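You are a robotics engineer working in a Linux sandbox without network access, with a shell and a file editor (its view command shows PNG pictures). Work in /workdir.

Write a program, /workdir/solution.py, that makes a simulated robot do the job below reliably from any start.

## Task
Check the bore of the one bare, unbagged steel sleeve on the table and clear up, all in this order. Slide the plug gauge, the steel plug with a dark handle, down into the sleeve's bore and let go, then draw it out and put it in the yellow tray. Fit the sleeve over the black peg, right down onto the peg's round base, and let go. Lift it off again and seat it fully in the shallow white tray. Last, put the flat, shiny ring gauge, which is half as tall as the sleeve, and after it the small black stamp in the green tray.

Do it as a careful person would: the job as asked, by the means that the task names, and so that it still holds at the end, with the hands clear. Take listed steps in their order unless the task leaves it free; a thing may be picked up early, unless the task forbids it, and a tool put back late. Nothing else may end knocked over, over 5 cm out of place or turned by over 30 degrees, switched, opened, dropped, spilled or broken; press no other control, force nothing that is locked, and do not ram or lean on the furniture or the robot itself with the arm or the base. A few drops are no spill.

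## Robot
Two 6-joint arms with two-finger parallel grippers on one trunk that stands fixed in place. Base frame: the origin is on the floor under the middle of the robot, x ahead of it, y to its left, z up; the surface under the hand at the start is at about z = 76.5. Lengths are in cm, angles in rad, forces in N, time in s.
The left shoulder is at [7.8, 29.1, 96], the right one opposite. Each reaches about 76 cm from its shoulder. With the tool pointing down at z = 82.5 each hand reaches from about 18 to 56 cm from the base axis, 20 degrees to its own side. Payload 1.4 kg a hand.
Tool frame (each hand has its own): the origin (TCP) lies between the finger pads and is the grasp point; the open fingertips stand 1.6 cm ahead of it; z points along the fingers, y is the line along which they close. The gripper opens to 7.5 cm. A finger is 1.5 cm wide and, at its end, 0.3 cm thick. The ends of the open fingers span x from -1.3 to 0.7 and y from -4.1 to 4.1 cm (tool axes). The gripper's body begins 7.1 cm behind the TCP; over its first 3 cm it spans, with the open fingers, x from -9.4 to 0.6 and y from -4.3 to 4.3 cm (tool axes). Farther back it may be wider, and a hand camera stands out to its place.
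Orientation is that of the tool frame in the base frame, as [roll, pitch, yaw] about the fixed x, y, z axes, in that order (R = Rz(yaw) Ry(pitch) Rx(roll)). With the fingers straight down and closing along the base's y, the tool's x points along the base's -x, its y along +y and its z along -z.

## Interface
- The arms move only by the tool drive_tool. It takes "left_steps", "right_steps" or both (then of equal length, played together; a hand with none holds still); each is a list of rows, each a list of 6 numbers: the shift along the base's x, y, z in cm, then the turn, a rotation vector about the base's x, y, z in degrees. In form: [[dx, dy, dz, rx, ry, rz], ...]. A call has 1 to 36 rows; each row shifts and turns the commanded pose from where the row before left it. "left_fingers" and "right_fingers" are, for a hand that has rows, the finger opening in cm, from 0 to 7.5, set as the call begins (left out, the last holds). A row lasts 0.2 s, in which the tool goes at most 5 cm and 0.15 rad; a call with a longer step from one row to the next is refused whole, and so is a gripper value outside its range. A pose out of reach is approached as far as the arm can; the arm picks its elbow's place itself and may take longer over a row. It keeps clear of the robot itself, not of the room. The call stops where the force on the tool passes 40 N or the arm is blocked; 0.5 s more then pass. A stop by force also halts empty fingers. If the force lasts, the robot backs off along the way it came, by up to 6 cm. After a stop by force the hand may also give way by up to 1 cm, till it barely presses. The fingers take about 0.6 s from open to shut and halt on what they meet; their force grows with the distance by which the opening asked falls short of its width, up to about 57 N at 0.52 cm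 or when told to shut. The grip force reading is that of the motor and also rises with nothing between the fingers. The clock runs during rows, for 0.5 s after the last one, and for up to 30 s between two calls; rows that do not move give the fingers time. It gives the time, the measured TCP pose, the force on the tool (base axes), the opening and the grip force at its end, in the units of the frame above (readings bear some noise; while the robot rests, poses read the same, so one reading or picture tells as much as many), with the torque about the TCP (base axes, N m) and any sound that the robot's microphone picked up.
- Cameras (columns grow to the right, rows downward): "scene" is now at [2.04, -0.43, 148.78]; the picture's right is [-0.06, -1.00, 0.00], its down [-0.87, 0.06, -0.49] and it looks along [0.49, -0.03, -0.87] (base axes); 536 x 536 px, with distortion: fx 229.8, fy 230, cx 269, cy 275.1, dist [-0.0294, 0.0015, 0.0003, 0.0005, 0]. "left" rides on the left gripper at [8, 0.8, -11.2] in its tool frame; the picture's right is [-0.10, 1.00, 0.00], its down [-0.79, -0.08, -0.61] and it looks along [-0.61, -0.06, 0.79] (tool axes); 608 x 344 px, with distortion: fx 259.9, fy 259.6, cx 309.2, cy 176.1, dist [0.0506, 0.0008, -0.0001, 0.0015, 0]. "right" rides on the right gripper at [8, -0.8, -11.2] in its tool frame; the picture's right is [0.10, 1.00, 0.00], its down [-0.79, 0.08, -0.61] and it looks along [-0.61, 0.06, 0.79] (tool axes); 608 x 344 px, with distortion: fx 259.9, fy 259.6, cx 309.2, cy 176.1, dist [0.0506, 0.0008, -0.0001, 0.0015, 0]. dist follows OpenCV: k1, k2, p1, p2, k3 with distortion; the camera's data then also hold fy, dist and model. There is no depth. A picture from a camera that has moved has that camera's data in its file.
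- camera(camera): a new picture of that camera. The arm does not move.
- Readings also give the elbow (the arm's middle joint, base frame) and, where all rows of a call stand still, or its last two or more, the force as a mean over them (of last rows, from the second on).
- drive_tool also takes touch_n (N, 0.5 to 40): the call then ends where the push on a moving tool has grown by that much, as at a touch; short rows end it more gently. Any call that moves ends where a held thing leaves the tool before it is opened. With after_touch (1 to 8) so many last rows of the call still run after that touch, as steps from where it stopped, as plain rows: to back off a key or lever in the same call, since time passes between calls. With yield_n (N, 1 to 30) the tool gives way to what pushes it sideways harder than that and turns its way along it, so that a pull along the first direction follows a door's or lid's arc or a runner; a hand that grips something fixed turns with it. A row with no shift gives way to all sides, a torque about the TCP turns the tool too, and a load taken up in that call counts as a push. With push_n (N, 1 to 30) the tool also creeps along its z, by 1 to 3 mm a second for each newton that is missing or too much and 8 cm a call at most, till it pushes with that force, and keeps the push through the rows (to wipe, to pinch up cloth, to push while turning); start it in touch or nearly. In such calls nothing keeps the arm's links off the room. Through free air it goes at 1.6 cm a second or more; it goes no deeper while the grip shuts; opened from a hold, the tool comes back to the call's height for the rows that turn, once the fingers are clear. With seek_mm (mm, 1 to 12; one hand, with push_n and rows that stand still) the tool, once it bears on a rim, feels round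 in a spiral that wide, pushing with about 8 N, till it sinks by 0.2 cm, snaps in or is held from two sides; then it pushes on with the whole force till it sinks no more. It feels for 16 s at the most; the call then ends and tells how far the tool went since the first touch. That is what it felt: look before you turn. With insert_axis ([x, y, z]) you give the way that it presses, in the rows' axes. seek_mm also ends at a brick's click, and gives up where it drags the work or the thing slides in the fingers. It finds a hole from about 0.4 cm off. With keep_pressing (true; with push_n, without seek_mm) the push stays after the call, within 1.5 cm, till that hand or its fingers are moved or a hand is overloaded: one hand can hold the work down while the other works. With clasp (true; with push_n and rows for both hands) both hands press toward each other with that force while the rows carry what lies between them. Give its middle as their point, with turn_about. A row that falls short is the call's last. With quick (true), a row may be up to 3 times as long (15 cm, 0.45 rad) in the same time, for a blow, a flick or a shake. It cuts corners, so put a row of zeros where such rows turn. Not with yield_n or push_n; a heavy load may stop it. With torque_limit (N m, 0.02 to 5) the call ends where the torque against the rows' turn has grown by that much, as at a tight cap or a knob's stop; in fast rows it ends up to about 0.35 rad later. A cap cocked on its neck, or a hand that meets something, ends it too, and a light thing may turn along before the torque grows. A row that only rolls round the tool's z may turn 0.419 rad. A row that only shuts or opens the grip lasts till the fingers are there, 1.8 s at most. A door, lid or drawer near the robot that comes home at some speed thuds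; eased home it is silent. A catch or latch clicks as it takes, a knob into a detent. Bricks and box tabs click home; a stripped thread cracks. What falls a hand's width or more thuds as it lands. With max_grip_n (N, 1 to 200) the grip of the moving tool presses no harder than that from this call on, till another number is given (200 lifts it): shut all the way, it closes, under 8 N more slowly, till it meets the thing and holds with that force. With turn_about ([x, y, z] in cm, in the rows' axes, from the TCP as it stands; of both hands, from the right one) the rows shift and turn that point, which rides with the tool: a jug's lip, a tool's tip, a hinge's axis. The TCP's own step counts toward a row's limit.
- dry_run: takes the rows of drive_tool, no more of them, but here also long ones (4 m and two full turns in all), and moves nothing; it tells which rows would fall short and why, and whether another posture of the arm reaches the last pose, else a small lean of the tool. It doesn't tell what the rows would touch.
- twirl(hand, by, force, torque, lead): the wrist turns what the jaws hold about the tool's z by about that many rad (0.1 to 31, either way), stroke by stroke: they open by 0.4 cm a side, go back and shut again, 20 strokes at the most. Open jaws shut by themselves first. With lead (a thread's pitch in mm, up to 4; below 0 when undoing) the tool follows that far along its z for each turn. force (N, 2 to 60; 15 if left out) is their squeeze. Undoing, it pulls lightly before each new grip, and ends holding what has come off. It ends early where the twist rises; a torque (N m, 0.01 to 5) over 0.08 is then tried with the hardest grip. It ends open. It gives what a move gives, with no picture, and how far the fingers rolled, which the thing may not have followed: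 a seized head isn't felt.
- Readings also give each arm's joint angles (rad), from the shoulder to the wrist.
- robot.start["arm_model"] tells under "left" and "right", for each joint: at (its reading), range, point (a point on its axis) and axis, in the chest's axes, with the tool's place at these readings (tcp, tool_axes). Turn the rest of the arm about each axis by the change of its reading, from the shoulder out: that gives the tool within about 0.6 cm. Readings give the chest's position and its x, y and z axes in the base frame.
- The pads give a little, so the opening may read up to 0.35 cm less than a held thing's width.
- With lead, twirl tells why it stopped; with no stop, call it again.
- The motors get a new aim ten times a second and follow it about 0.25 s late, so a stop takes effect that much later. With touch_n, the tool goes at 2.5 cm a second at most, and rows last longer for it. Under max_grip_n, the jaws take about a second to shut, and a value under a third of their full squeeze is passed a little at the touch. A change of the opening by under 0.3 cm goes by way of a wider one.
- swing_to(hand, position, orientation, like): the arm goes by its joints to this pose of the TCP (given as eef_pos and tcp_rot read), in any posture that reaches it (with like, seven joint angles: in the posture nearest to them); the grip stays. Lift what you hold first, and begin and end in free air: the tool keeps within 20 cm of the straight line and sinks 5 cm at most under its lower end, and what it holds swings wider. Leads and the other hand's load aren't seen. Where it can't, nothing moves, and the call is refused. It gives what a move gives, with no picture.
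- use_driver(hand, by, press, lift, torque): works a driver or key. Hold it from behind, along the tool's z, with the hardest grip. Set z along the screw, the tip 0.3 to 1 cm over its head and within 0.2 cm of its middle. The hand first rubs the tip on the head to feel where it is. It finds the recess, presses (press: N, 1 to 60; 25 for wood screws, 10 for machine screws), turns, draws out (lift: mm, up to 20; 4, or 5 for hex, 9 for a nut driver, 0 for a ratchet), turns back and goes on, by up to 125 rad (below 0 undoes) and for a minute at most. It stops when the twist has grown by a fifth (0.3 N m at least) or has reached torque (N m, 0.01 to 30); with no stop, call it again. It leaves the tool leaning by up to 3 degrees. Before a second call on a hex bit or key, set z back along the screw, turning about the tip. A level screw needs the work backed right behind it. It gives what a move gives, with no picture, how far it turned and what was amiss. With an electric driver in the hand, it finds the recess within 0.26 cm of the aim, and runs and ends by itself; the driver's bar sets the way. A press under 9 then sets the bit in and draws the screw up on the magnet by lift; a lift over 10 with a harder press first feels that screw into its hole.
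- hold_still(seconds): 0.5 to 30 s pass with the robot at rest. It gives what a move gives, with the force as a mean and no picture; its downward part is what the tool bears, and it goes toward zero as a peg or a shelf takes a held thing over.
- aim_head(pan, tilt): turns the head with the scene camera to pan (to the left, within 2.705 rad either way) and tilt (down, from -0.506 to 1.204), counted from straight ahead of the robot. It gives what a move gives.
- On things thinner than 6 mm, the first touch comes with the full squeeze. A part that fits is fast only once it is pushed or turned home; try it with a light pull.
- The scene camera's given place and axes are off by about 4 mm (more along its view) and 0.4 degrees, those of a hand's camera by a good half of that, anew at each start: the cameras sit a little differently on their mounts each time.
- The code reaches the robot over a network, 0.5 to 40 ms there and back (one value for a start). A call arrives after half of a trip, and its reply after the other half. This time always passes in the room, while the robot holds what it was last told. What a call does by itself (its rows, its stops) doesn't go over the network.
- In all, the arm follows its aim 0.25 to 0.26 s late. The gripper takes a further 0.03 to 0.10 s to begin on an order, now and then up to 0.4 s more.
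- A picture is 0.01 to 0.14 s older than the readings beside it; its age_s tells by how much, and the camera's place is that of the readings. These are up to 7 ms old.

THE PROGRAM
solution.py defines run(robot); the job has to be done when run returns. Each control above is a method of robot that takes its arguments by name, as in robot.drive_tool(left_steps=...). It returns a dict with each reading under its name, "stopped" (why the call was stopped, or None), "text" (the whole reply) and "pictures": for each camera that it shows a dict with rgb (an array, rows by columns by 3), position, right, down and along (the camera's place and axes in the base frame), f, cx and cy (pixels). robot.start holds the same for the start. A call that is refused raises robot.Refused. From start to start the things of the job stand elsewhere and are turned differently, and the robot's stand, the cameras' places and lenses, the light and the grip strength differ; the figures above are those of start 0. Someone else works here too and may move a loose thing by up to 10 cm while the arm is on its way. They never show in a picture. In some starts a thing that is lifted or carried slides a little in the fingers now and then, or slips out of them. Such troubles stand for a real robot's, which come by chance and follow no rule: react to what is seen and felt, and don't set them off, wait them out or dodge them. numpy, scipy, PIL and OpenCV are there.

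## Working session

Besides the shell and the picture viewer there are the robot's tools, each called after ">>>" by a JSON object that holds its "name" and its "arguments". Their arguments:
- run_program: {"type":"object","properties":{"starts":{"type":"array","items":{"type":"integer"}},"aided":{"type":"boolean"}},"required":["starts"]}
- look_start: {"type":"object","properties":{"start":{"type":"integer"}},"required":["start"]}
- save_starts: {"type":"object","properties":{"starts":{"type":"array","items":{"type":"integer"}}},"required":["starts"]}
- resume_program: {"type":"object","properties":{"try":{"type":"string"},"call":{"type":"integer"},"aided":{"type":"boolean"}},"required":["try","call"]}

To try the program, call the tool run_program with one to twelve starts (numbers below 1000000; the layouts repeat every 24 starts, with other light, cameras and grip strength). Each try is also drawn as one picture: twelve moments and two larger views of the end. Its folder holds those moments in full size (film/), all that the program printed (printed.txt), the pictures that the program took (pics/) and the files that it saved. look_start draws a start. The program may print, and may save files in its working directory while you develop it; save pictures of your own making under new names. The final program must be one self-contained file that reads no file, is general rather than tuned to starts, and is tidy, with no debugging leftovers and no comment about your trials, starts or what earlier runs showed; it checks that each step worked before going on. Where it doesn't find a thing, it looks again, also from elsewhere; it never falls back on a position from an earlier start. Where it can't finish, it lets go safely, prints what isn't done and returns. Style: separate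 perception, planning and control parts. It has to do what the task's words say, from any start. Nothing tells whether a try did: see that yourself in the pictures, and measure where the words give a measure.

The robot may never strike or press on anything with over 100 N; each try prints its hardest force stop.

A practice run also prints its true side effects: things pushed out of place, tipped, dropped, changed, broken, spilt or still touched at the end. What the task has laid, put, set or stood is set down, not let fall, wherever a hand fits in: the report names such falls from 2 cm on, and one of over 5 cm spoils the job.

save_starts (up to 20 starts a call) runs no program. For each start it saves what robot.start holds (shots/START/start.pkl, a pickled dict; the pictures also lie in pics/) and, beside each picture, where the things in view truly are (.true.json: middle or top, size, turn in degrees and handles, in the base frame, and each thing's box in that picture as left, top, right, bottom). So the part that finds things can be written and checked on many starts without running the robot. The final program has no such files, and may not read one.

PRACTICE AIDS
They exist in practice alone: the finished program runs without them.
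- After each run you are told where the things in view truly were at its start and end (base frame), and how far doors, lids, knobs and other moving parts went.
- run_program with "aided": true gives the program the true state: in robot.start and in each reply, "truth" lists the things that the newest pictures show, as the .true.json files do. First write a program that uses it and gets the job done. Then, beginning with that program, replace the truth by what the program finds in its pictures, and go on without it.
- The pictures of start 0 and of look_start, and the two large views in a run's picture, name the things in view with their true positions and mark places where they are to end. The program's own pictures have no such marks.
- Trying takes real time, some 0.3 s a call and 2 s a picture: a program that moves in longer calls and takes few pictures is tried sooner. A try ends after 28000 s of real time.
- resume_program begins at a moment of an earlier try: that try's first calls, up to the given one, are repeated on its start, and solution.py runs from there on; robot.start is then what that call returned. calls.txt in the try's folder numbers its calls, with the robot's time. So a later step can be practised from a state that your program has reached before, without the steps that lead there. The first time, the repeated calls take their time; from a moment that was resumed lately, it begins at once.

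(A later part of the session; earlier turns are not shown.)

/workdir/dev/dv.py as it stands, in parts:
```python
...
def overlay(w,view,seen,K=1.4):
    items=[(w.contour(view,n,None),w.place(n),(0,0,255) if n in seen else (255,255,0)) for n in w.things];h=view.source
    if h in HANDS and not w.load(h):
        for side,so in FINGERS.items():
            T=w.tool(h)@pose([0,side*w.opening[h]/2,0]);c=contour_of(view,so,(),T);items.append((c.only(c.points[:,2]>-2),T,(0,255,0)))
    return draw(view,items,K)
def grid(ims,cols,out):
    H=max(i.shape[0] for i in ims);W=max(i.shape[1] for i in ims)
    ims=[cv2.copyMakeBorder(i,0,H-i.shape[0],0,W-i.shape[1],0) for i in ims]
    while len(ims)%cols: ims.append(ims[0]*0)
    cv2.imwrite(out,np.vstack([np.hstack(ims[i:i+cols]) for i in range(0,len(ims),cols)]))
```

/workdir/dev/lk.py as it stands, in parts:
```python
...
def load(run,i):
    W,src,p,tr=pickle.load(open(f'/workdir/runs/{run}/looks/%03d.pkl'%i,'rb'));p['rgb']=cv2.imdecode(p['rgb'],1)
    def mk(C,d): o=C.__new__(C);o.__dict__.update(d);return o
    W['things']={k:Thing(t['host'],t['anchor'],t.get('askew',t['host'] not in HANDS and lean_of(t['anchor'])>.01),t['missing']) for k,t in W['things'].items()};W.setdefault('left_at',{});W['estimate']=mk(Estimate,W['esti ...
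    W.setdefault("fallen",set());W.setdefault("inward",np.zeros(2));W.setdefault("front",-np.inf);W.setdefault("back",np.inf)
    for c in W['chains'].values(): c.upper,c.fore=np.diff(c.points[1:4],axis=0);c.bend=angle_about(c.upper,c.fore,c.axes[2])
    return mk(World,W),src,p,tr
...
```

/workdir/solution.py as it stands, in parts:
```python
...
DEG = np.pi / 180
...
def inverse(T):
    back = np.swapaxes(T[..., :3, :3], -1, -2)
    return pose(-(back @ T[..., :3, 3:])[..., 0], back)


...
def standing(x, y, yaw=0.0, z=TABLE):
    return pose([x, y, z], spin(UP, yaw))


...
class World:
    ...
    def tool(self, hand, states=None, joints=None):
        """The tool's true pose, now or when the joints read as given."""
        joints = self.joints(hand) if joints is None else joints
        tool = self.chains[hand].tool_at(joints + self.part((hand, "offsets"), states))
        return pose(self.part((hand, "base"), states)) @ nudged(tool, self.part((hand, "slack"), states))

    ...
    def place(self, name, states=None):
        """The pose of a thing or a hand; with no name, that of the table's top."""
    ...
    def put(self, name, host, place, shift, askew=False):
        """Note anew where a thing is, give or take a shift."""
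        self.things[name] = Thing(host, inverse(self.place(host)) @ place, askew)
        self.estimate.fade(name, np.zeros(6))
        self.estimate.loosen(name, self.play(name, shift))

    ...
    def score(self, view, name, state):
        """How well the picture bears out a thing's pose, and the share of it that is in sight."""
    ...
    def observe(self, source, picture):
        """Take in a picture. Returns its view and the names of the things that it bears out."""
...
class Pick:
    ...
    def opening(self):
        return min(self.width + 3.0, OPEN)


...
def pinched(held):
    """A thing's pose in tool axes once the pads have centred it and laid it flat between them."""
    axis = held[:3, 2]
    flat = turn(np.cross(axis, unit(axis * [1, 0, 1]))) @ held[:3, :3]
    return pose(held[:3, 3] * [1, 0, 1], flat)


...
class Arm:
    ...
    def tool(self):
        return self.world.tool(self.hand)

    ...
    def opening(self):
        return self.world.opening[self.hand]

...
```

>>> {"name": "run_program", "arguments": {"starts": [133]}}

```text
start 133: the program ran to its end; ended at 386 s after 253 calls; force stops 0; side effects: none; picture: runs/030_start133/film.png
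truly, at the start (base frame, cm): plug gauge middle [39.9, -17.3, 82.0], turned 176.0 degrees; sleeve's bore top [30.4, -12.0, 76.5], turned -29.0 degrees; yellow sample tray top [40.8, -32.2, 76.7], turned -174.0 degrees; bare steel sleeve middle [30.4, -12.0, 78.2], turned -29.0 degrees; base of the gauge peg top [46.0, -8.0, 77.6], turned 90.0 degrees; white to-measure tray top [57.0, -6.5, 76.8], turned 90.0 degrees; 30 mm ring gauge middle [30.2, 29.4, 77.4], turned -12.0 degrees; green bore-ok tray top [48.8, 17.9, 76.7], turned -80.0 degrees; pre-inked inspection stamp middle [27.0, 16.2, 79.9], turned 71.0 degrees; lid middle [45.0, -72.0, 101.3], turned 90.0 degrees; green bore-ok tray middle [48.8, 17.9, 78.2], turned -80.0 degrees; yellow sample tray middle [40.8, -32.2, 78.2], turned -174.0 degrees; green water bottle middle [45.0, -72.0, 89.1], turned 90.0 degrees; black bore gauge peg middle [46.0, -8.0, 79.4], turned 90.0 degrees; white to-measure tray middle [57.0, -6.5, 77.5], turned 90.0 degrees
truly, at the end (base frame, cm): plug gauge middle [36.4, -32.6, 82.4], turned 152.0 degrees; sleeve's bore top [57.6, -9.0, 76.9], turned -46.0 degrees; yellow sample tray top [40.8, -32.2, 76.7], turned -174.0 degrees; bare steel sleeve middle [57.6, -9.0, 78.6], turned -46.0 degrees; base of the gauge peg top [45.9, -8.0, 77.6], turned 91.0 degrees; white to-measure tray top [57.0, -6.5, 76.8], turned 90.0 degrees; 30 mm ring gauge middle [48.0, 20.9, 77.8], turned 27.0 degrees; green bore-ok tray top [48.8, 17.9, 76.7], turned -80.0 degrees; pre-inked inspection stamp middle [49.8, 13.4, 80.3], turned -170.0 degrees; green water bottle middle [45.0, -72.0, 89.1], turned 90.0 degrees; yellow sample tray middle [40.8, -32.2, 78.2], turned -174.0 degrees
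```

```bash
cd /workdir; cp dev/old/final_029.py solution.py; sed -n '/plan ring/,/plan stamp/p' runs/030_start133/dev.txt | grep -vE "reach|cost" | sed -E 's/ +/ /g' | cut -c1-200 | head -50
```

```text
[168] plan ring green tray left pitch 5 heading -38 w 6.20
[171] look 66 left d0.41/2.3 yel 0.50/0.3 gre? 0.25/0.5 sta 0.46/0.8 rin 0.35/1.0
[171] plan ring green tray left pitch 5 heading -38 w 6.20
[174] look 67 left d0.31/0.1 gre? 0.02/0.3 sta 0.43/0.6 rin 0.41/1.0
[176] look 68 left d0.05/0.2 gre? -0.02/0.3 sta 0.40/0.6 rin 0.39/1.0
[181] look 69 left d0.20/0.6 sta 0.47/0.5 rin 0.45/1.0
[184] fingers left 0.00 -> 6.14 53.50 t 285.70
[186] lift [ 0.03 -0.05 5.64 -0. 0. 0. ] [3.07]
[187] look 70 left d0.11/0.2 gre? 0.04/0.3 sta 0.46/0.9 rin 0.49/0.9
[187] seat 0.31 [3.2 0. 0.4] 0.00
[189] look 71 left d0.15/0.2 sta 0.50/1.0 rin 0.53/0.9
[191] look 72 left d0.03/0.5 peg 0.50/0.5 yel 0.45/0.3 sta 0.48/0.7 rin 0.56/0.9
[193] look 73 left d0.06/0.2 peg 0.47/0.8 gre 0.47/0.4 whi 0.46/0.3 rin 0.62/0.9
[195] look 74 left d0.11/0.3 peg 0.45/0.3 gre 0.41/0.6 whi 0.47/0.5 rin 0.69/0.9 sle 0.56/0.8
[197] look 75 left d0.10/0.3 gre 0.63/0.7 whi 0.58/0.5 rin 0.66/0.9 sle 0.51/0.6
[199] look 76 left d0.10/0.5 gre 0.71/0.6 whi 0.57/0.5 rin 0.60/0.9
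[200] look 77 left d0.01/0.2 gre 0.71/0.6 whi 0.55/0.5 rin 0.59/0.9
[202] look 78 left d0.03/0.3 gre 0.67/0.7 whi 0.59/0.5 rin 0.69/0.9
[204] look 79 left d0.12/0.3 gre 0.64/0.7 whi 0.54/0.4 rin 0.73/0.9
[205] down -0.02 [ 0.29 0.1 0.01 0. -0. -0. ]
[206] settle 0.06
[207] look 80 left d0.11/0.3 gre 0.52/0.7 whi 0.55/0.4 rin 0.69/0.9
[207] seated -0.04
[209] fingers left 7.50 -> 7.50 0.10 t 314.80
[212] look 81 left d0.22/0.1 gre 0.70/0.8 whi 0.54/0.6 rin 0.73/1.0 sle 0.54/0.5
[213] look 82 scene d0.00/0.0 peg 0.49/1.0 yel 0.61/1.0 gre 0.55/0.8 whi 0.65/0.9 sta 0.64/1.0 rin 0.72/1.0 sle 0.38/1.0 plu 0.56/1.0
[213] plan stamp green tray left pitch 10 heading -110 w 2.34
```

```bash
cd /workdir; md5sum solution.py dev/old/final_029.py; cd dev; cat > t16.py <<'EOF'
from lk import *
import json
def pic(n,s='left'):
    f='/workdir/runs/029_start133/pics/%03d_%s'%(n,s); j=json.load(open(f+'.json')); j['rgb']=cv2.imread(f+'.png')[:,:,::-1].copy(); return j
G=standing(48.8,17.9,-80*DEG)
for seed in range(int(sys.argv[1]),int(sys.argv[2])):
    w,src,p,tr=load('030_start133',66); w.random=np.random.default_rng(seed); w.opening['left']=7.5; ims=[]; print('seed',seed)
    for n in (196,199,203,206,210,213,215,217,219,221,223,225,227):
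        if n==210:
            held=pinched(inverse(w.tool('left'))@w.place('ring')); w.opening['left']=6.14; w.put('ring','left',w.tool('left')@held,.08)
        v,seen=w.observe('left',pic(n))
        print(' ',n,w.tool('left')[:3,3].round(1),' '.join('%s%s%s %.2f/%.1f'%(k[:3],'' if k in seen else '?','M' if w.things[k].missing else '',*w.score(v,k,None)) for k in w.things if w.score(v,k,None)[1]>.2),'| green',w.place('green tray')[:2,3].round(1),flush=True)
        if n in (196,203,215,227): ims.append(overlay(w,v,seen,1.4)[::-1,::-1].copy())
    grid(ims,2,'/workdir/view/r%d.png'%seed)
EOF
(OMP_NUM_THREADS=1 python t16.py 0 2 > /tmp/a.txt & OMP_NUM_THREADS=1 python t16.py 2 4 > /tmp/b.txt; wait); cat /tmp/a.txt /tmp/b.txt
```

```text
800ac70ec21df998d664a50dc1a91a37  solution.py
800ac70ec21df998d664a50dc1a91a37  dev/old/final_029.py
seed 0
  196 [28.9 30.3 86.7] yel 0.48/0.4 gre? 0.10/0.4 sta 0.41/0.9 rin 0.36/1.0 plu 0.47/0.5 | green [48.5 18. ]
  199 [29.1 29.8 82.4] gre? 0.00/0.3 sta 0.41/0.6 rin 0.40/1.0 | green [48.5 18. ]
  203 [29.5 29.9 81.8] gre? -0.02/0.3 sta 0.38/0.6 rin 0.39/1.0 | green [48.5 18. ]
  206 [29.6 29.9 78.4] sta 0.48/0.5 rin 0.46/1.0 | green [48.5 18. ]
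  210 [29.7 29.9 84.1] gre? 0.06/0.3 sta 0.43/0.9 rin 0.50/0.9 | green [48.5 18. ]
  213 [33.1 28.7 85. ] sta 0.52/1.0 rin 0.54/0.9 | green [48.5 18. ]
  215 [36.7 27.3 85.7] peg 0.52/0.5 yel 0.40/0.2 gre 0.68/0.3 sta 0.46/0.7 rin 0.57/0.9 | green [48.6 18. ]
  217 [39.8 26.1 86.1] peg 0.51/1.0 gre 0.49/0.4 whi 0.48/0.3 rin 0.60/0.9 | green [48.6 17.9]
  219 [42.3 24.4 86.3] peg 0.46/0.4 gre 0.39/0.7 whi 0.50/0.5 rin 0.64/0.9 sle 0.37/0.6 | green [48.6 17.9]
  221 [44.6 22.9 86.1] peg 0.47/0.2 gre 0.56/0.7 whi 0.43/0.5 rin 0.63/0.9 sle 0.43/1.0 | green [48.6 18. ]
  223 [47.1 21.5 86.1] gre 0.69/0.6 whi 0.54/0.6 rin 0.64/0.9 sle 0.51/0.6 | green [48.5 18. ]
  225 [49.1 20.  85.7] gre 0.73/0.5 whi 0.56/0.5 rin 0.63/0.9 sle 0.59/0.3 | green [48.5 18. ]
  227 [49.1 20.7 84.1] gre 0.71/0.5 whi 0.57/0.5 rin 0.61/0.9 | green [48.5 18. ]
seed 1
  196 [28.9 30.3 86.7] yel 0.48/0.4 gre? 0.11/0.4 sta 0.41/0.9 rin 0.36/1.0 plu 0.47/0.5 | green [48.5 18. ]
  199 [29.1 29.8 82.4] gre? 0.02/0.3 sta 0.40/0.6 rin 0.40/1.0 | green [48.5 18. ]
  203 [29.5 29.8 81.8] gre? -0.02/0.3 sta 0.38/0.6 rin 0.39/1.0 | green [48.5 18. ]
  206 [29.6 29.8 78.4] sta 0.44/0.5 rin 0.46/1.0 | green [48.5 18. ]
  210 [28.6 29.8 83.2] gre 0.60/0.3 sta 0.41/0.9 rin 0.50/0.9 | green [49.3 17.8]
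  213 [32.  28.9 84.3] gre 0.56/0.2 sta 0.52/1.0 rin 0.54/0.9 | green [49.5 17.7]
  215 [35.6 27.5 85.4] peg 0.52/0.5 yel 0.39/0.2 gre? -0.05/0.2 sta 0.42/0.7 rin 0.57/0.9 | green [49.8 17.4]
  217 [38.9 26.3 85.9] peg 0.51/1.0 gre? -0.03/0.3 whi 0.57/0.3 rin 0.60/0.9 | green [49.9 17.3]
  219 [41.5 24.8 86.3] peg 0.46/0.4 gre? -0.07/0.5 whi 0.50/0.5 rin 0.64/0.9 sle 0.56/0.6 | green [49.9 17.3]
  221 [43.9 23.2 86.4] peg 0.50/0.2 gre? -0.04/0.6 whi 0.49/0.5 rin 0.63/0.9 sle 0.55/1.0 | green [49.9 17.3]
  223 [47.4 21.1 86.3] gre 0.65/0.6 whi 0.50/0.6 rin 0.64/0.9 sle 0.54/0.6 | green [48.9 17.8]
  225 [49.4 19.7 85.7] gre 0.73/0.5 whi 0.54/0.5 rin 0.63/0.9 sle 0.61/0.3 | green [48.8 17.8]
  227 [49.3 20.4 84.2] gre 0.71/0.5 whi 0.56/0.5 rin 0.61/0.9 | green [48.8 17.9]
seed 2
  196 [28.9 30.3 86.7] yel 0.48/0.4 gre? 0.11/0.4 sta 0.41/0.9 rin 0.36/1.0 plu 0.47/0.5 | green [48.5 18. ]
  199 [29.1 29.8 82.4] gre? 0.01/0.3 sta 0.41/0.6 rin 0.40/1.0 | green [48.5 18. ]
  203 [29.5 29.8 81.8] gre? -0.02/0.3 sta 0.37/0.6 rin 0.39/1.0 | green [48.5 18. ]
  206 [29.6 29.9 78.4] sta 0.48/0.5 rin 0.46/1.0 | green [48.5 18. ]
  210 [29.7 29.9 84.1] gre? 0.05/0.3 sta 0.43/0.9 rin 0.50/0.9 | green [48.5 18. ]
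  213 [33.1 28.7 85. ] sta 0.52/1.0 rin 0.54/0.9 | green [48.5 18. ]
  215 [36.7 27.3 85.7] peg 0.52/0.5 yel 0.40/0.2 gre 0.68/0.3 sta 0.46/0.7 rin 0.57/0.9 | green [48.6 18. ]
  217 [39.8 26.1 86.1] peg 0.51/1.0 gre 0.49/0.4 whi 0.48/0.3 rin 0.60/0.9 | green [48.6 17.9]
  219 [42.3 24.5 86.3] peg 0.46/0.4 gre 0.37/0.7 whi 0.49/0.5 rin 0.64/0.9 sle 0.37/0.6 | green [48.6 17.9]
  221 [44.6 22.9 86.2] peg 0.47/0.2 gre 0.55/0.7 whi 0.46/0.5 rin 0.63/0.9 sle 0.51/1.0 | green [48.6 17.9]
  223 [47.1 21.4 86.1] gre 0.69/0.6 whi 0.54/0.6 rin 0.64/0.9 sle 0.51/0.6 | green [48.6 18. ]
  225 [49.1 19.9 85.7] gre 0.73/0.5 whi 0.57/0.5 rin 0.63/0.9 sle 0.59/0.3 | green [48.5 18. ]
  227 [49.1 20.7 84.1] gre 0.71/0.5 whi 0.57/0.5 rin 0.61/0.9 | green [48.5 18. ]
seed 3
  196 [29.  30.3 86.7] yel 0.48/0.4 gre? 0.10/0.4 sta 0.40/0.9 rin 0.36/1.0 plu 0.47/0.5 | green [48.5 18. ]
  199 [29.1 29.8 82.4] gre? 0.02/0.3 sta 0.41/0.6 rin 0.40/1.0 | green [48.5 18. ]
  203 [29.5 29.8 81.8] gre? -0.02/0.3 sta 0.36/0.6 rin 0.39/1.0 | green [48.5 18. ]
  206 [29.6 29.9 78.4] sta 0.43/0.5 rin 0.46/1.0 | green [48.5 18. ]
  210 [28.6 29.8 83.2] gre 0.59/0.3 sta 0.41/0.9 rin 0.50/0.9 | green [49.3 17.8]
  213 [32.  28.9 84.2] gre 0.55/0.2 sta 0.52/1.0 rin 0.54/0.9 | green [49.5 17.7]
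  215 [35.6 27.4 85.2] peg 0.52/0.5 yel 0.39/0.2 gre? -0.07/0.2 sta 0.42/0.7 rin 0.57/0.9 | green [49.8 17.4]
  217 [38.9 26.2 85.8] peg 0.51/1.0 gre? -0.03/0.2 whi 0.57/0.3 rin 0.60/0.9 | green [49.9 17.4]
  219 [41.4 24.7 86.2] peg 0.46/0.4 gre? -0.07/0.5 whi 0.51/0.5 rin 0.64/0.9 sle 0.55/0.6 | green [49.9 17.3]
  221 [43.9 23.1 86.3] peg 0.50/0.2 gre? -0.06/0.6 whi 0.49/0.5 rin 0.63/0.9 sle 0.55/1.0 | green [49.9 17.3]
  223 [46.2 21.7 86.4] gre?M -0.06/0.7 whi 0.45/0.6 rin 0.64/0.9 sle 0.56/0.6 | green [49.9 17.3]
  225 [48.3 20.2 86. ] gre?M -0.06/0.6 whi 0.50/0.5 rin 0.63/0.9 sle 0.51/0.3 | green [50.  17.3]
  227 [48.3 21.  84.5] gre?M -0.07/0.7 whi 0.50/0.5 rin 0.61/0.9 | green [50.  17.3]
```

View /workdir/view/r3.png

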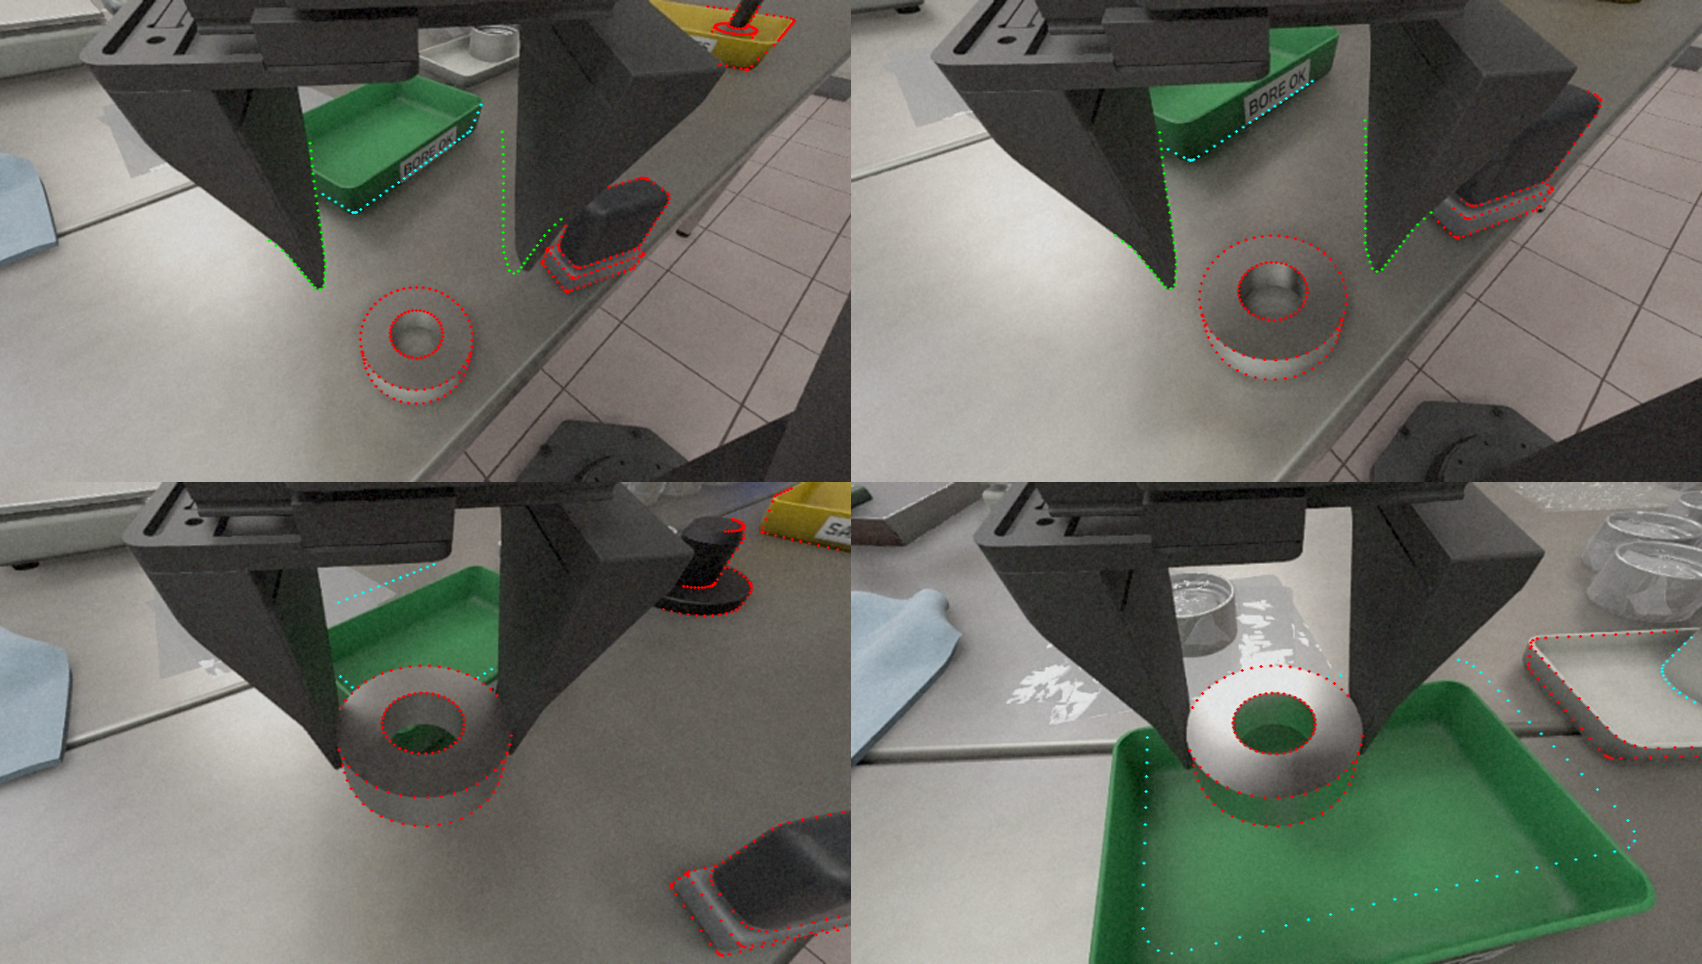

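>>> {"name": "run_program", "arguments": {"starts": [140,141,142,143,144,145,146,147,148,149,150,151]}}

```text
start 140: the program ran to its end; ended at 416 s after 296 calls; force stops 0; side effects: none; picture: runs/031_start140/film.png
truly, at the start (base frame, cm): plug gauge middle [39.2, -26.3, 82.0], turned -66.0 degrees; sleeve's bore top [35.6, 1.4, 76.5], turned 33.0 degrees; yellow sample tray top [52.5, -30.0, 76.7], turned -109.0 degrees; bare steel sleeve middle [35.6, 1.4, 78.2], turned 33.0 degrees; base of the gauge peg top [51.0, -8.0, 77.6], turned 90.0 degrees; white to-measure tray top [62.0, -6.5, 76.8], turned 90.0 degrees; 30 mm ring gauge middle [44.0, 34.2, 77.4], turned 137.0 degrees; green bore-ok tray top [53.5, 18.2, 76.7], turned -96.0 degrees; pre-inked inspection stamp middle [40.1, 23.1, 79.9], turned 126.0 degrees; yellow sample tray middle [52.5, -30.0, 78.2], turned -109.0 degrees; black bore gauge peg middle [51.0, -8.0, 79.4], turned 90.0 degrees; green bore-ok tray middle [53.5, 18.2, 78.2], turned -96.0 degrees; white to-measure tray middle [62.0, -6.5, 77.5], turned 90.0 degrees; bagged steel sleeve middle [70.3, -34.5, 78.3], turned 34.0 degrees; bagged steel sleeve middle [69.0, -42.5, 78.3], turned 53.0 degrees; bagged steel sleeve middle [71.3, -26.5, 78.3], turned 112.0 degrees
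truly, at the end (base frame, cm): plug gauge middle [52.1, -31.4, 82.4], turned -70.0 degrees; sleeve's bore top [62.1, -7.8, 76.9], turned 9.0 degrees; yellow sample tray top [52.5, -30.0, 76.7], turned -109.0 degrees; bare steel sleeve middle [62.1, -7.8, 78.6], turned 9.0 degrees; base of the gauge peg top [50.8, -8.0, 77.6], turned 88.0 degrees; white to-measure tray top [62.0, -6.5, 76.8], turned 90.0 degrees; 30 mm ring gauge middle [54.1, 21.3, 77.8], turned 116.0 degrees; green bore-ok tray top [53.5, 18.2, 76.7], turned -96.0 degrees; pre-inked inspection stamp middle [52.9, 13.7, 80.3], turned 174.0 degrees; lid middle [50.0, -72.0, 101.3], turned 90.0 degrees; green water bottle middle [50.0, -72.0, 89.1], turned 90.0 degrees
Trying to slide the plug gauge into the sleeve: the plug is not where it was.

start 141: the program ran to its end; ended at 389 s after 268 calls; force stops 0; side effects: none; picture: runs/031_start141/film.png
truly, at the start (base frame, cm): plug gauge middle [44.8, -19.0, 82.0], turned 126.0 degrees; sleeve's bore top [36.1, 1.2, 76.5], turned -93.0 degrees; yellow sample tray top [46.2, -37.7, 76.7], turned 121.0 degrees; bare steel sleeve middle [36.1, 1.2, 78.2], turned -93.0 degrees; base of the gauge peg top [46.0, -8.0, 77.6], turned 90.0 degrees; white to-measure tray top [57.0, -6.5, 76.8], turned 90.0 degrees; 30 mm ring gauge middle [38.0, 31.2, 77.4], turned 76.0 degrees; green bore-ok tray top [49.0, 22.0, 76.7], turned 90.0 degrees; pre-inked inspection stamp middle [28.6, 13.4, 79.9], turned -18.0 degrees; lid middle [45.0, -72.0, 101.3], turned 90.0 degrees; yellow sample tray middle [46.2, -37.7, 78.2], turned 121.0 degrees; green water bottle middle [45.0, -72.0, 89.1], turned 90.0 degrees; green bore-ok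 tray middle [49.0, 22.0, 78.2], turned 90.0 degrees; black bore gauge peg middle [46.0, -8.0, 79.4], turned 90.0 degrees; bagged steel sleeve middle [64.0, -42.5, 78.3], turned 53.0 degrees
truly, at the end (base frame, cm): plug gauge middle [44.6, -35.2, 82.4], turned 108.0 degrees; sleeve's bore top [57.8, -9.0, 76.9], turned -67.0 degrees; yellow sample tray top [46.2, -37.7, 76.7], turned 121.0 degrees; bare steel sleeve middle [57.8, -9.0, 78.6], turned -67.0 degrees; base of the gauge peg top [45.9, -7.9, 77.6], turned 98.0 degrees; white to-measure tray top [57.0, -6.5, 76.8], turned 90.0 degrees; 30 mm ring gauge middle [49.0, 25.2, 77.8], turned 76.0 degrees; green bore-ok tray top [49.0, 22.0, 76.7], turned 90.0 degrees; pre-inked inspection stamp middle [49.1, 17.6, 80.3], turned 0.0 degrees; lid middle [45.0, -72.0, 101.3], turned 90.0 degrees; green water bottle middle [45.0, -72.0, 89.1], turned 90.0 degrees; yellow sample tray middle [46.2, -37.7, 78.2], turned 121.0 degrees

start 142: the program ran to its end; ended at 368 s after 261 calls; force stops 0; side effects: none; picture: runs/031_start142/film.png
truly, at the start (base frame, cm): plug gauge middle [51.8, 2.0, 82.0], turned 36.0 degrees; sleeve's bore top [33.9, 19.8, 76.5], turned -76.0 degrees; yellow sample tray top [55.2, 19.8, 76.7], turned 135.0 degrees; bare steel sleeve middle [33.9, 19.8, 78.2], turned -76.0 degrees; base of the gauge peg top [41.7, 30.4, 77.6], turned 135.0 degrees; white to-measure tray top [48.4, 39.2, 76.8], turned 135.0 degrees; 30 mm ring gauge middle [4.0, 54.2, 77.4], turned -137.0 degrees; green bore-ok tray top [26.0, 52.8, 76.7], turned -45.0 degrees; black bore gauge peg middle [41.7, 30.4, 79.4], turned 135.0 degrees; green bore-ok tray middle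 [26.0, 52.8, 78.2], turned -45.0 degrees; white to-measure tray middle [48.4, 39.2, 77.5], turned 135.0 degrees; yellow sample tray middle [55.2, 19.8, 78.2], turned 135.0 degrees; bagged steel sleeve middle [60.5, 44.2, 78.3], turned -25.0 degrees; bagged steel sleeve middle [63.8, 37.1, 78.3], turned -127.0 degrees; bagged steel sleeve middle [51.2, 60.5, 78.3], turned 92.0 degrees; bagged steel sleeve middle [32.2, 68.9, 78.5], turned 175.0 degrees
truly, at the end (base frame, cm): plug gauge middle [56.3, 18.9, 82.4], turned 50.0 degrees; sleeve's bore top [47.7, 40.2, 76.9], turned 1.0 degrees; yellow sample tray top [55.2, 19.8, 76.7], turned 135.0 degrees; bare steel sleeve middle [47.7, 40.2, 78.6], turned 1.0 degrees; base of the gauge peg top [41.7, 30.4, 77.6], turned 135.0 degrees; white to-measure tray top [48.4, 39.3, 76.8], turned 135.0 degrees; 30 mm ring gauge middle [28.4, 50.5, 77.8], turned 179.0 degrees; green bore-ok tray top [26.0, 52.8, 76.7], turned -45.0 degrees; pre-inked inspection stamp middle [22.8, 55.8, 80.3], turned 45.0 degrees; green bore-ok tray middle [26.0, 52.8, 78.2], turned -45.0 degrees; bagged steel sleeve middle [32.2, 68.9, 78.5], turned 175.0 degrees; milky bag middle [31.0, 70.3, 76.7]; milky bag middle [31.9, 69.8, 76.6]; light blue rag middle [11.4, 83.9, 77.4], its own corners [[16.7, 85.8, 76.8], [10.0, 95.3, 76.8], [0.0, 83.7, 76.8], [10.5, 71.7, 76.9]], 79% lying open; black bore gauge peg middle [41.7, 30.4, 79.4], turned 135.0 degrees; white to-measure tray middle [48.4, 39.3, 77.5], turned 135.0 degrees

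start 143: the program ran to its end; ended at 371 s after 255 calls; force stops 0; side effects: none; picture: runs/031_start143/film.png
truly, at the start (base frame, cm): plug gauge middle [34.7, -18.0, 82.0], turned -29.0 degrees; sleeve's bore top [29.4, -6.0, 76.5], turned -47.0 degrees; yellow sample tray top [44.0, -36.9, 76.7], turned -150.0 degrees; bare steel sleeve middle [29.4, -6.0, 78.2], turned -47.0 degrees; base of the gauge peg top [46.0, -8.0, 77.6], turned 90.0 degrees; white to-measure tray top [57.0, -6.5, 76.8], turned 90.0 degrees; 30 mm ring gauge middle [35.2, 30.9, 77.4], turned -121.0 degrees; green bore-ok tray top [47.1, 22.1, 76.7], turned -88.0 degrees; pre-inked inspection stamp middle [28.7, 8.3, 79.9], turned -91.0 degrees; yellow sample tray middle [44.0, -36.9, 78.2], turned -150.0 degrees; lid middle [45.0, -72.0, 101.3], turned 90.0 degrees; green water bottle middle [45.0, -72.0, 89.1], turned 90.0 degrees; black bore gauge peg middle [46.0, -8.0, 79.4], turned 90.0 degrees; green bore-ok tray middle [47.1, 22.1, 78.2], turned -88.0 degrees; white to-measure tray middle [57.0, -6.5, 77.5], turned 90.0 degrees; bagged steel sleeve middle [64.0, -42.5, 78.3], turned 53.0 degrees
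truly, at the end (base frame, cm): plug gauge middle [48.0, -34.7, 82.4], turned -59.0 degrees; sleeve's bore top [57.7, -9.1, 76.9], turned -60.0 degrees; yellow sample tray top [44.0, -36.9, 76.7], turned -150.0 degrees; bare steel sleeve middle [57.7, -9.1, 78.6], turned -60.0 degrees; base of the gauge peg top [46.0, -8.0, 77.6], turned 90.0 degrees; white to-measure tray top [57.0, -6.5, 76.8], turned 90.0 degrees; 30 mm ring gauge middle [47.1, 25.1, 77.8], turned -142.0 degrees; green bore-ok tray top [47.1, 22.1, 76.7], turned -88.0 degrees; pre-inked inspection stamp middle [47.0, 17.6, 80.3], turned 2.0 degrees; lid middle [45.0, -72.0, 101.3], turned 90.0 degrees; green water bottle middle [45.0, -72.0, 89.1], turned 90.0 degrees; yellow sample tray middle [44.0, -36.9, 78.2], turned -150.0 degrees

start 144: the program ran to its end; ended at 334 s after 230 calls; force stops 0; side effects: none; picture: runs/031_start144/film.png
truly, at the start (base frame, cm): plug gauge middle [36.2, -22.4, 82.0], turned 127.0 degrees; sleeve's bore top [28.7, -12.0, 76.5], turned 18.0 degrees; yellow sample tray top [50.2, -27.7, 76.7], turned 79.0 degrees; bare steel sleeve middle [28.7, -12.0, 78.2], turned 18.0 degrees; base of the gauge peg top [46.0, -8.0, 77.6], turned 90.0 degrees; white to-measure tray top [57.0, -6.5, 76.8], turned 90.0 degrees; 30 mm ring gauge middle [35.5, 33.3, 77.4], turned 36.0 degrees; green bore-ok tray top [49.0, 22.0, 76.7], turned 90.0 degrees; pre-inked inspection stamp middle [37.9, 13.8, 79.9], turned 27.0 degrees; yellow sample tray middle [50.2, -27.7, 78.2], turned 79.0 degrees; black bore gauge peg middle [46.0, -8.0, 79.4], turned 90.0 degrees; bagged steel sleeve middle [65.3, -34.5, 78.3], turned 34.0 degrees; bagged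 steel sleeve middle [66.3, -26.5, 78.3], turned 112.0 degrees; bagged steel sleeve middle [64.0, -42.5, 78.3], turned 53.0 degrees; bagged steel sleeve middle [66.3, -18.9, 78.3], turned -172.0 degrees; white to-measure tray middle [57.0, -6.5, 77.5], turned 90.0 degrees
truly, at the end (base frame, cm): plug gauge middle [49.2, -32.1, 82.4], turned 101.0 degrees; sleeve's bore top [57.2, -9.2, 76.9], turned 3.0 degrees; yellow sample tray top [50.2, -27.7, 76.7], turned 79.0 degrees; bare steel sleeve middle [57.2, -9.2, 78.6], turned 3.0 degrees; base of the gauge peg top [45.8, -8.2, 77.6], turned 91.0 degrees; white to-measure tray top [57.0, -6.5, 76.8], turned 90.0 degrees; 30 mm ring gauge middle [49.5, 25.1, 77.8], turned 21.0 degrees; green bore-ok tray top [49.0, 22.0, 76.7], turned 90.0 degrees; pre-inked inspection stamp middle [49.0, 17.5, 80.3], turned 0.0 degrees; green water bottle middle [45.0, -72.0, 89.1], turned 90.0 degrees

start 145: the program ran to its end; ended at 363 s after 253 calls; force stops 0; side effects: none; picture: runs/031_start145/film.png
truly, at the start (base frame, cm): plug gauge middle [36.7, -19.1, 82.0], turned -178.0 degrees; sleeve's bore top [29.6, 1.0, 76.5], turned 20.0 degrees; yellow sample tray top [48.0, -25.0, 76.7], turned 90.0 degrees; bare steel sleeve middle [29.6, 1.0, 78.2], turned 20.0 degrees; base of the gauge peg top [46.0, -8.0, 77.6], turned 90.0 degrees; white to-measure tray top [57.0, -6.5, 76.8], turned 90.0 degrees; 30 mm ring gauge middle [37.0, 39.0, 77.4], turned 86.0 degrees; green bore-ok tray top [48.3, 22.3, 76.7], turned -89.0 degrees; pre-inked inspection stamp middle [48.6, 8.1, 79.9], turned 154.0 degrees; yellow sample tray middle [48.0, -25.0, 78.2], turned 90.0 degrees; black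 bore gauge peg middle [46.0, -8.0, 79.4], turned 90.0 degrees; bagged steel sleeve middle [65.3, -34.5, 78.3], turned 34.0 degrees; bagged steel sleeve middle [66.3, -26.5, 78.3], turned 112.0 degrees; bagged steel sleeve middle [64.0, -42.5, 78.3], turned 53.0 degrees; bagged steel sleeve middle [66.3, -18.9, 78.3], turned -172.0 degrees; white to-measure tray middle [57.0, -6.5, 77.5], turned 90.0 degrees
truly, at the end (base frame, cm): plug gauge middle [48.0, -29.5, 82.4], turned 168.0 degrees; sleeve's bore top [57.4, -9.1, 76.9], turned -56.0 degrees; yellow sample tray top [48.0, -25.0, 76.7], turned 90.0 degrees; bare steel sleeve middle [57.4, -9.1, 78.6], turned -56.0 degrees; base of the gauge peg top [46.2, -7.9, 77.6], turned 92.0 degrees; white to-measure tray top [57.0, -6.5, 76.8], turned 90.0 degrees; 30 mm ring gauge middle [48.4, 25.4, 77.8], turned 49.0 degrees; green bore-ok tray top [48.3, 22.3, 76.7], turned -89.0 degrees; pre-inked inspection stamp middle [48.0, 17.8, 80.3], turned -179.0 degrees; green water bottle middle [45.0, -72.0, 89.1], turned 90.0 degrees

start 146: the program ran to its end; ended at 371 s after 262 calls; force stops 0; side effects: none; picture: runs/031_start146/film.png
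truly, at the start (base frame, cm): plug gauge middle [40.7, -27.9, 82.0], turned 168.0 degrees; sleeve's bore top [39.4, -11.0, 76.5], turned -171.0 degrees; yellow sample tray top [53.7, -33.7, 76.7], turned 106.0 degrees; bare steel sleeve middle [39.4, -11.0, 78.2], turned -171.0 degrees; base of the gauge peg top [51.0, -8.0, 77.6], turned 90.0 degrees; white to-measure tray top [62.0, -6.5, 76.8], turned 90.0 degrees; 30 mm ring gauge middle [37.5, 29.3, 77.4], turned 88.0 degrees; green bore-ok tray top [51.1, 15.1, 76.7], turned -5.0 degrees; pre-inked inspection stamp middle [39.2, -0.7, 79.9], turned -166.0 degrees; lid middle [50.0, -72.0, 101.3], turned 90.0 degrees; green bore-ok tray middle [51.1, 15.1, 78.2], turned -5.0 degrees; green water bottle middle [50.0, -72.0, 89.1], turned 90.0 degrees; yellow sample tray middle [53.7, -33.7, 78.2], turned 106.0 degrees
truly, at the end (base frame, cm): plug gauge middle [53.8, -33.8, 82.4], turned 163.0 degrees; sleeve's bore top [62.2, -9.2, 76.9], turned -169.0 degrees; yellow sample tray top [53.7, -33.7, 76.7], turned 106.0 degrees; bare steel sleeve middle [62.2, -9.2, 78.6], turned -169.0 degrees; base of the gauge peg top [51.0, -8.0, 77.6], turned 90.0 degrees; white to-measure tray top [62.0, -6.5, 76.8], turned 90.0 degrees; 30 mm ring gauge middle [47.6, 15.4, 77.8], turned 16.0 degrees; green bore-ok tray top [51.1, 15.1, 76.7], turned -5.0 degrees; pre-inked inspection stamp middle [55.6, 14.6, 80.3], turned -94.0 degrees; green water bottle middle [50.0, -72.0, 89.1], turned 90.0 degrees

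start 147: the program ran to its end; ended at 371 s after 251 calls; force stops 0; side effects: none; picture: runs/031_start147/film.png
truly, at the start (base frame, cm): plug gauge middle [34.4, -16.4, 82.0], turned 69.0 degrees; sleeve's bore top [33.4, -2.2, 76.5], turned -176.0 degrees; yellow sample tray top [37.4, -32.6, 76.7], turned -61.0 degrees; bare steel sleeve middle [33.4, -2.2, 78.2], turned -176.0 degrees; base of the gauge peg top [46.0, -13.0, 77.6], turned 90.0 degrees; white to-measure tray top [57.0, -11.5, 76.8], turned 90.0 degrees; 30 mm ring gauge middle [34.6, 29.6, 77.4], turned -113.0 degrees; green bore-ok tray top [48.6, 22.0, 76.7], turned 82.0 degrees; pre-inked inspection stamp middle [35.2, 17.7, 79.9], turned 123.0 degrees; black bore gauge peg middle [46.0, -13.0, 79.4], turned 90.0 degrees; yellow sample tray middle [37.4, -32.6, 78.2], turned -61.0 degrees; green bore-ok tray middle [48.6, 22.0, 78.2], turned 82.0 degrees; white to-measure tray middle [57.0, -11.5, 77.5], turned 90.0 degrees
truly, at the end (base frame, cm): plug gauge middle [38.1, -33.9, 82.4], turned 33.0 degrees; sleeve's bore top [57.4, -10.2, 76.9], turned 163.0 degrees; yellow sample tray top [37.4, -32.6, 76.7], turned -61.0 degrees; bare steel sleeve middle [57.4, -10.2, 78.6], turned 163.0 degrees; base of the gauge peg top [46.0, -13.0, 77.6], turned 89.0 degrees; white to-measure tray top [57.0, -11.5, 76.8], turned 90.0 degrees; 30 mm ring gauge middle [49.5, 25.1, 77.8], turned -132.0 degrees; green bore-ok tray top [48.6, 22.0, 76.7], turned 81.0 degrees; pre-inked inspection stamp middle [47.9, 17.5, 80.3], turned 172.0 degrees; yellow sample tray middle [37.4, -32.6, 78.2], turned -61.0 degrees; lid middle [45.0, -77.0, 101.3], turned 90.0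 degrees; green water bottle middle [45.0, -77.0, 89.1], turned 90.0 degrees
Trying to put the ring gauge in the green tray: the ring has been moved.

start 148: the program ran to its end; ended at 362 s after 251 calls; force stops 0; side effects: none; picture: runs/031_start148/film.png
truly, at the start (base frame, cm): plug gauge middle [40.0, -6.2, 82.0], turned 43.0 degrees; sleeve's bore top [36.0, 3.1, 76.5], turned 40.0 degrees; yellow sample tray top [49.5, -30.6, 76.7], turned 135.0 degrees; bare steel sleeve middle [36.0, 3.1, 78.2], turned 40.0 degrees; base of the gauge peg top [51.0, -3.0, 77.6], turned 90.0 degrees; white to-measure tray top [62.0, -1.5, 76.8], turned 90.0 degrees; 30 mm ring gauge middle [38.4, 29.3, 77.4], turned -91.0 degrees; green bore-ok tray top [54.0, 27.0, 76.7], turned 90.0 degrees; pre-inked inspection stamp middle [43.3, 16.9, 79.9], turned -143.0 degrees; yellow sample tray middle [49.5, -30.6, 78.2], turned 135.0 degrees; black bore gauge peg middle [51.0, -3.0, 79.4], turned 90.0 degrees; bagged steel sleeve middle [69.0, -37.5, 78.3], turned 53.0 degrees; bagged steel sleeve middle [70.3, -29.5, 78.3], turned 34.0 degrees; bagged steel sleeve middle [71.3, -21.5, 78.3], turned 112.0 degrees; bagged steel sleeve middle [71.3, -13.9, 78.3], turned -172.0 degrees; green bore-ok tray middle [54.0, 27.0, 78.2], turned 90.0 degrees
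truly, at the end (base frame, cm): plug gauge middle [48.5, -29.5, 82.4], turned 12.0 degrees; sleeve's bore top [62.1, 1.2, 76.9], turned 40.0 degrees; yellow sample tray top [49.5, -30.6, 76.7], turned 135.0 degrees; bare steel sleeve middle [62.1, 1.3, 78.6], turned 40.0 degrees; base of the gauge peg top [50.9, -3.0, 77.6], turned 90.0 degrees; white to-measure tray top [62.0, -1.5, 76.8], turned 90.0 degrees; 30 mm ring gauge middle [54.8, 30.3, 77.8], turned -90.0 degrees; green bore-ok tray top [54.0, 27.0, 76.7], turned 90.0 degrees; pre-inked inspection stamp middle [53.8, 22.7, 80.3], turned 173.0 degrees; lid middle [50.0, -67.0, 101.3], turned 90.0 degrees; green water bottle middle [50.0, -67.0, 89.1], turned 90.0 degrees

start 149: the program ran to its end; ended at 391 s after 271 calls; force stops 0; side effects: none; picture: runs/031_start149/film.png
truly, at the start (base frame, cm): plug gauge middle [29.5, -13.5, 82.0], turned -172.0 degrees; sleeve's bore top [29.0, -4.0, 76.5], turned 151.0 degrees; yellow sample tray top [38.4, -26.6, 76.7], turned -3.0 degrees; bare steel sleeve middle [29.0, -4.0, 78.2], turned 151.0 degrees; base of the gauge peg top [46.0, -8.0, 77.6], turned 90.0 degrees; white to-measure tray top [57.0, -6.5, 76.8], turned 90.0 degrees; 30 mm ring gauge middle [31.5, 32.5, 77.4], turned -101.0 degrees; green bore-ok tray top [48.9, 31.8, 76.7], turned 88.0 degrees; pre-inked inspection stamp middle [30.3, 14.3, 79.9], turned -103.0 degrees; yellow sample tray middle [38.4, -26.6, 78.2], turned -3.0 degrees; black bore gauge peg middle [46.0, -8.0, 79.4], turned 90.0 degrees; bagged steel sleeve middle [65.3, -34.5, 78.3], turned 34.0 degrees; bagged steel sleeve middle [66.3, -26.5, 78.3], turned 112.0 degrees; bagged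 steel sleeve middle [64.0, -42.5, 78.3], turned 53.0 degrees; bagged steel sleeve middle [66.3, -18.9, 78.3], turned -172.0 degrees; white to-measure tray middle [57.0, -6.5, 77.5], turned 90.0 degrees
truly, at the end (base frame, cm): plug gauge middle [33.8, -26.3, 82.4], turned 161.0 degrees; sleeve's bore top [57.6, -9.1, 76.9], turned 121.0 degrees; yellow sample tray top [38.4, -26.6, 76.7], turned -3.0 degrees; bare steel sleeve middle [57.6, -9.1, 78.6], turned 121.0 degrees; base of the gauge peg top [46.0, -8.1, 77.6], turned 90.0 degrees; white to-measure tray top [57.0, -6.5, 76.8], turned 90.0 degrees; 30 mm ring gauge middle [48.7, 28.7, 77.8], turned -113.0 degrees; green bore-ok tray top [48.9, 31.8, 76.7], turned 88.0 degrees; pre-inked inspection stamp middle [49.0, 36.4, 80.3], turned -2.0 degrees; green water bottle middle [45.0, -72.0, 89.1], turned 90.0 degrees; yellow sample tray middle [38.4, -26.6, 78.2], turned -3.0 degrees
Trying to seat the sleeve in the white tray: the sleeve has slipped out of the fingers.

start 150: the program ran to its end; ended at 366 s after 252 calls; force stops 0; side effects: none; picture: runs/031_start150/film.png
truly, at the start (base frame, cm): plug gauge middle [47.6, -21.8, 82.0], turned 1.0 degrees; sleeve's bore top [33.1, -10.0, 76.5], turned 21.0 degrees; yellow sample tray top [47.9, -37.1, 76.7], turned -37.0 degrees; bare steel sleeve middle [33.1, -10.0, 78.2], turned 21.0 degrees; base of the gauge peg top [51.0, -8.0, 77.6], turned 90.0 degrees; white to-measure tray top [62.0, -6.5, 76.8], turned 90.0 degrees; 30 mm ring gauge middle [33.8, 21.6, 77.4], turned 115.0 degrees; green bore-ok tray top [52.6, 17.6, 76.7], turned 88.0 degrees; pre-inked inspection stamp middle [35.8, 0.3, 79.9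], turned 12.0 degrees; lid middle [50.0, -72.0, 101.3], turned 90.0 degrees; yellow sample tray middle [47.9, -37.1, 78.2], turned -37.0 degrees; green bore-ok tray middle [52.6, 17.6, 78.2], turned 88.0 degrees; green water bottle middle [50.0, -72.0, 89.1], turned 90.0 degrees
truly, at the end (base frame, cm): plug gauge middle [46.8, -36.2, 82.4], turned -20.0 degrees; sleeve's bore top [61.7, -9.4, 76.9], turned 16.0 degrees; yellow sample tray top [47.9, -37.1, 76.7], turned -37.0 degrees; bare steel sleeve middle [61.7, -9.4, 78.6], turned 16.0 degrees; base of the gauge peg top [51.0, -8.0, 77.6], turned 90.0 degrees; white to-measure tray top [62.0, -6.5, 76.8], turned 90.0 degrees; 30 mm ring gauge middle [52.8, 20.9, 77.8], turned 106.0 degrees; green bore-ok tray top [52.6, 17.6, 76.7], turned 88.0 degrees; pre-inked inspection stamp middle [52.2, 13.1, 80.3], turned -2.0 degrees; lid middle [50.0, -72.0, 101.3], turned 90.0 degrees; green water bottle middle [50.0, -72.0, 89.1], turned 90.0 degrees; yellow sample tray middle [47.9, -37.1, 78.2], turned -37.0 degrees

start 151: the program ran to its end; ended at 348 s after 255 calls; force stops 0; side effects: none; picture: runs/031_start151/film.png
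truly, at the start (base frame, cm): plug gauge middle [37.1, -16.5, 82.0], turned 18.0 degrees; sleeve's bore top [37.6, -5.4, 76.5], turned 125.0 degrees; yellow sample tray top [42.4, -33.7, 76.7], turned -7.0 degrees; bare steel sleeve middle [37.6, -5.4, 78.2], turned 125.0 degrees; base of the gauge peg top [51.0, -8.0, 77.6], turned 90.0 degrees; white to-measure tray top [62.0, -6.5, 76.8], turned 90.0 degrees; 30 mm ring gauge middle [35.6, 39.4, 77.4], turned -166.0 degrees; pre-inked inspection stamp middle [48.2, 10.1, 79.9], turned -141.0 degrees; yellow sample tray middle [42.4, -33.7, 78.2], turned -7.0 degrees; black bore gauge peg middle [51.0, -8.0, 79.4], turned 90.0 degrees; bagged steel sleeve middle [70.3, -34.5, 78.3], turned 34.0 degrees; bagged steel sleeve middle [71.3, -26.5, 78.3], turned 112.0 degrees; bagged steel sleeve middle [69.0, -42.5, 78.3], turned 53.0 degrees; white to-measure tray middle [62.0, -6.5, 77.5], turned 90.0 degrees; bagged steel sleeve middle [71.3, -18.9, 78.3], turned -172.0 degrees; bagged steel sleeve middle [77.5, -30.5, 78.3], turned -129.0 degrees
truly, at the end (base frame, cm): plug gauge middle [37.7, -33.2, 82.4], turned -11.0 degrees; sleeve's bore top [61.8, -9.5, 76.9], turned 110.0 degrees; yellow sample tray top [42.4, -33.7, 76.7], turned -7.0 degrees; bare steel sleeve middle [61.8, -9.5, 78.6], turned 110.0 degrees; base of the gauge peg top [51.0, -8.0, 77.6], turned 90.0 degrees; white to-measure tray top [62.0, -6.5, 76.8], turned 90.0 degrees; 30 mm ring gauge middle [54.6, 30.9, 77.8], turned -169.0 degrees; green bore-ok tray top [54.9, 27.7, 76.7], turned 95.0 degrees; pre-inked inspection stamp middle [55.1, 23.2, 80.3], turned 177.0 degrees; yellow sample tray middle [42.4, -33.7, 78.2],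 turned -7.0 degrees; green water bottle middle [50.0, -72.0, 89.1], turned 90.0 degrees
```

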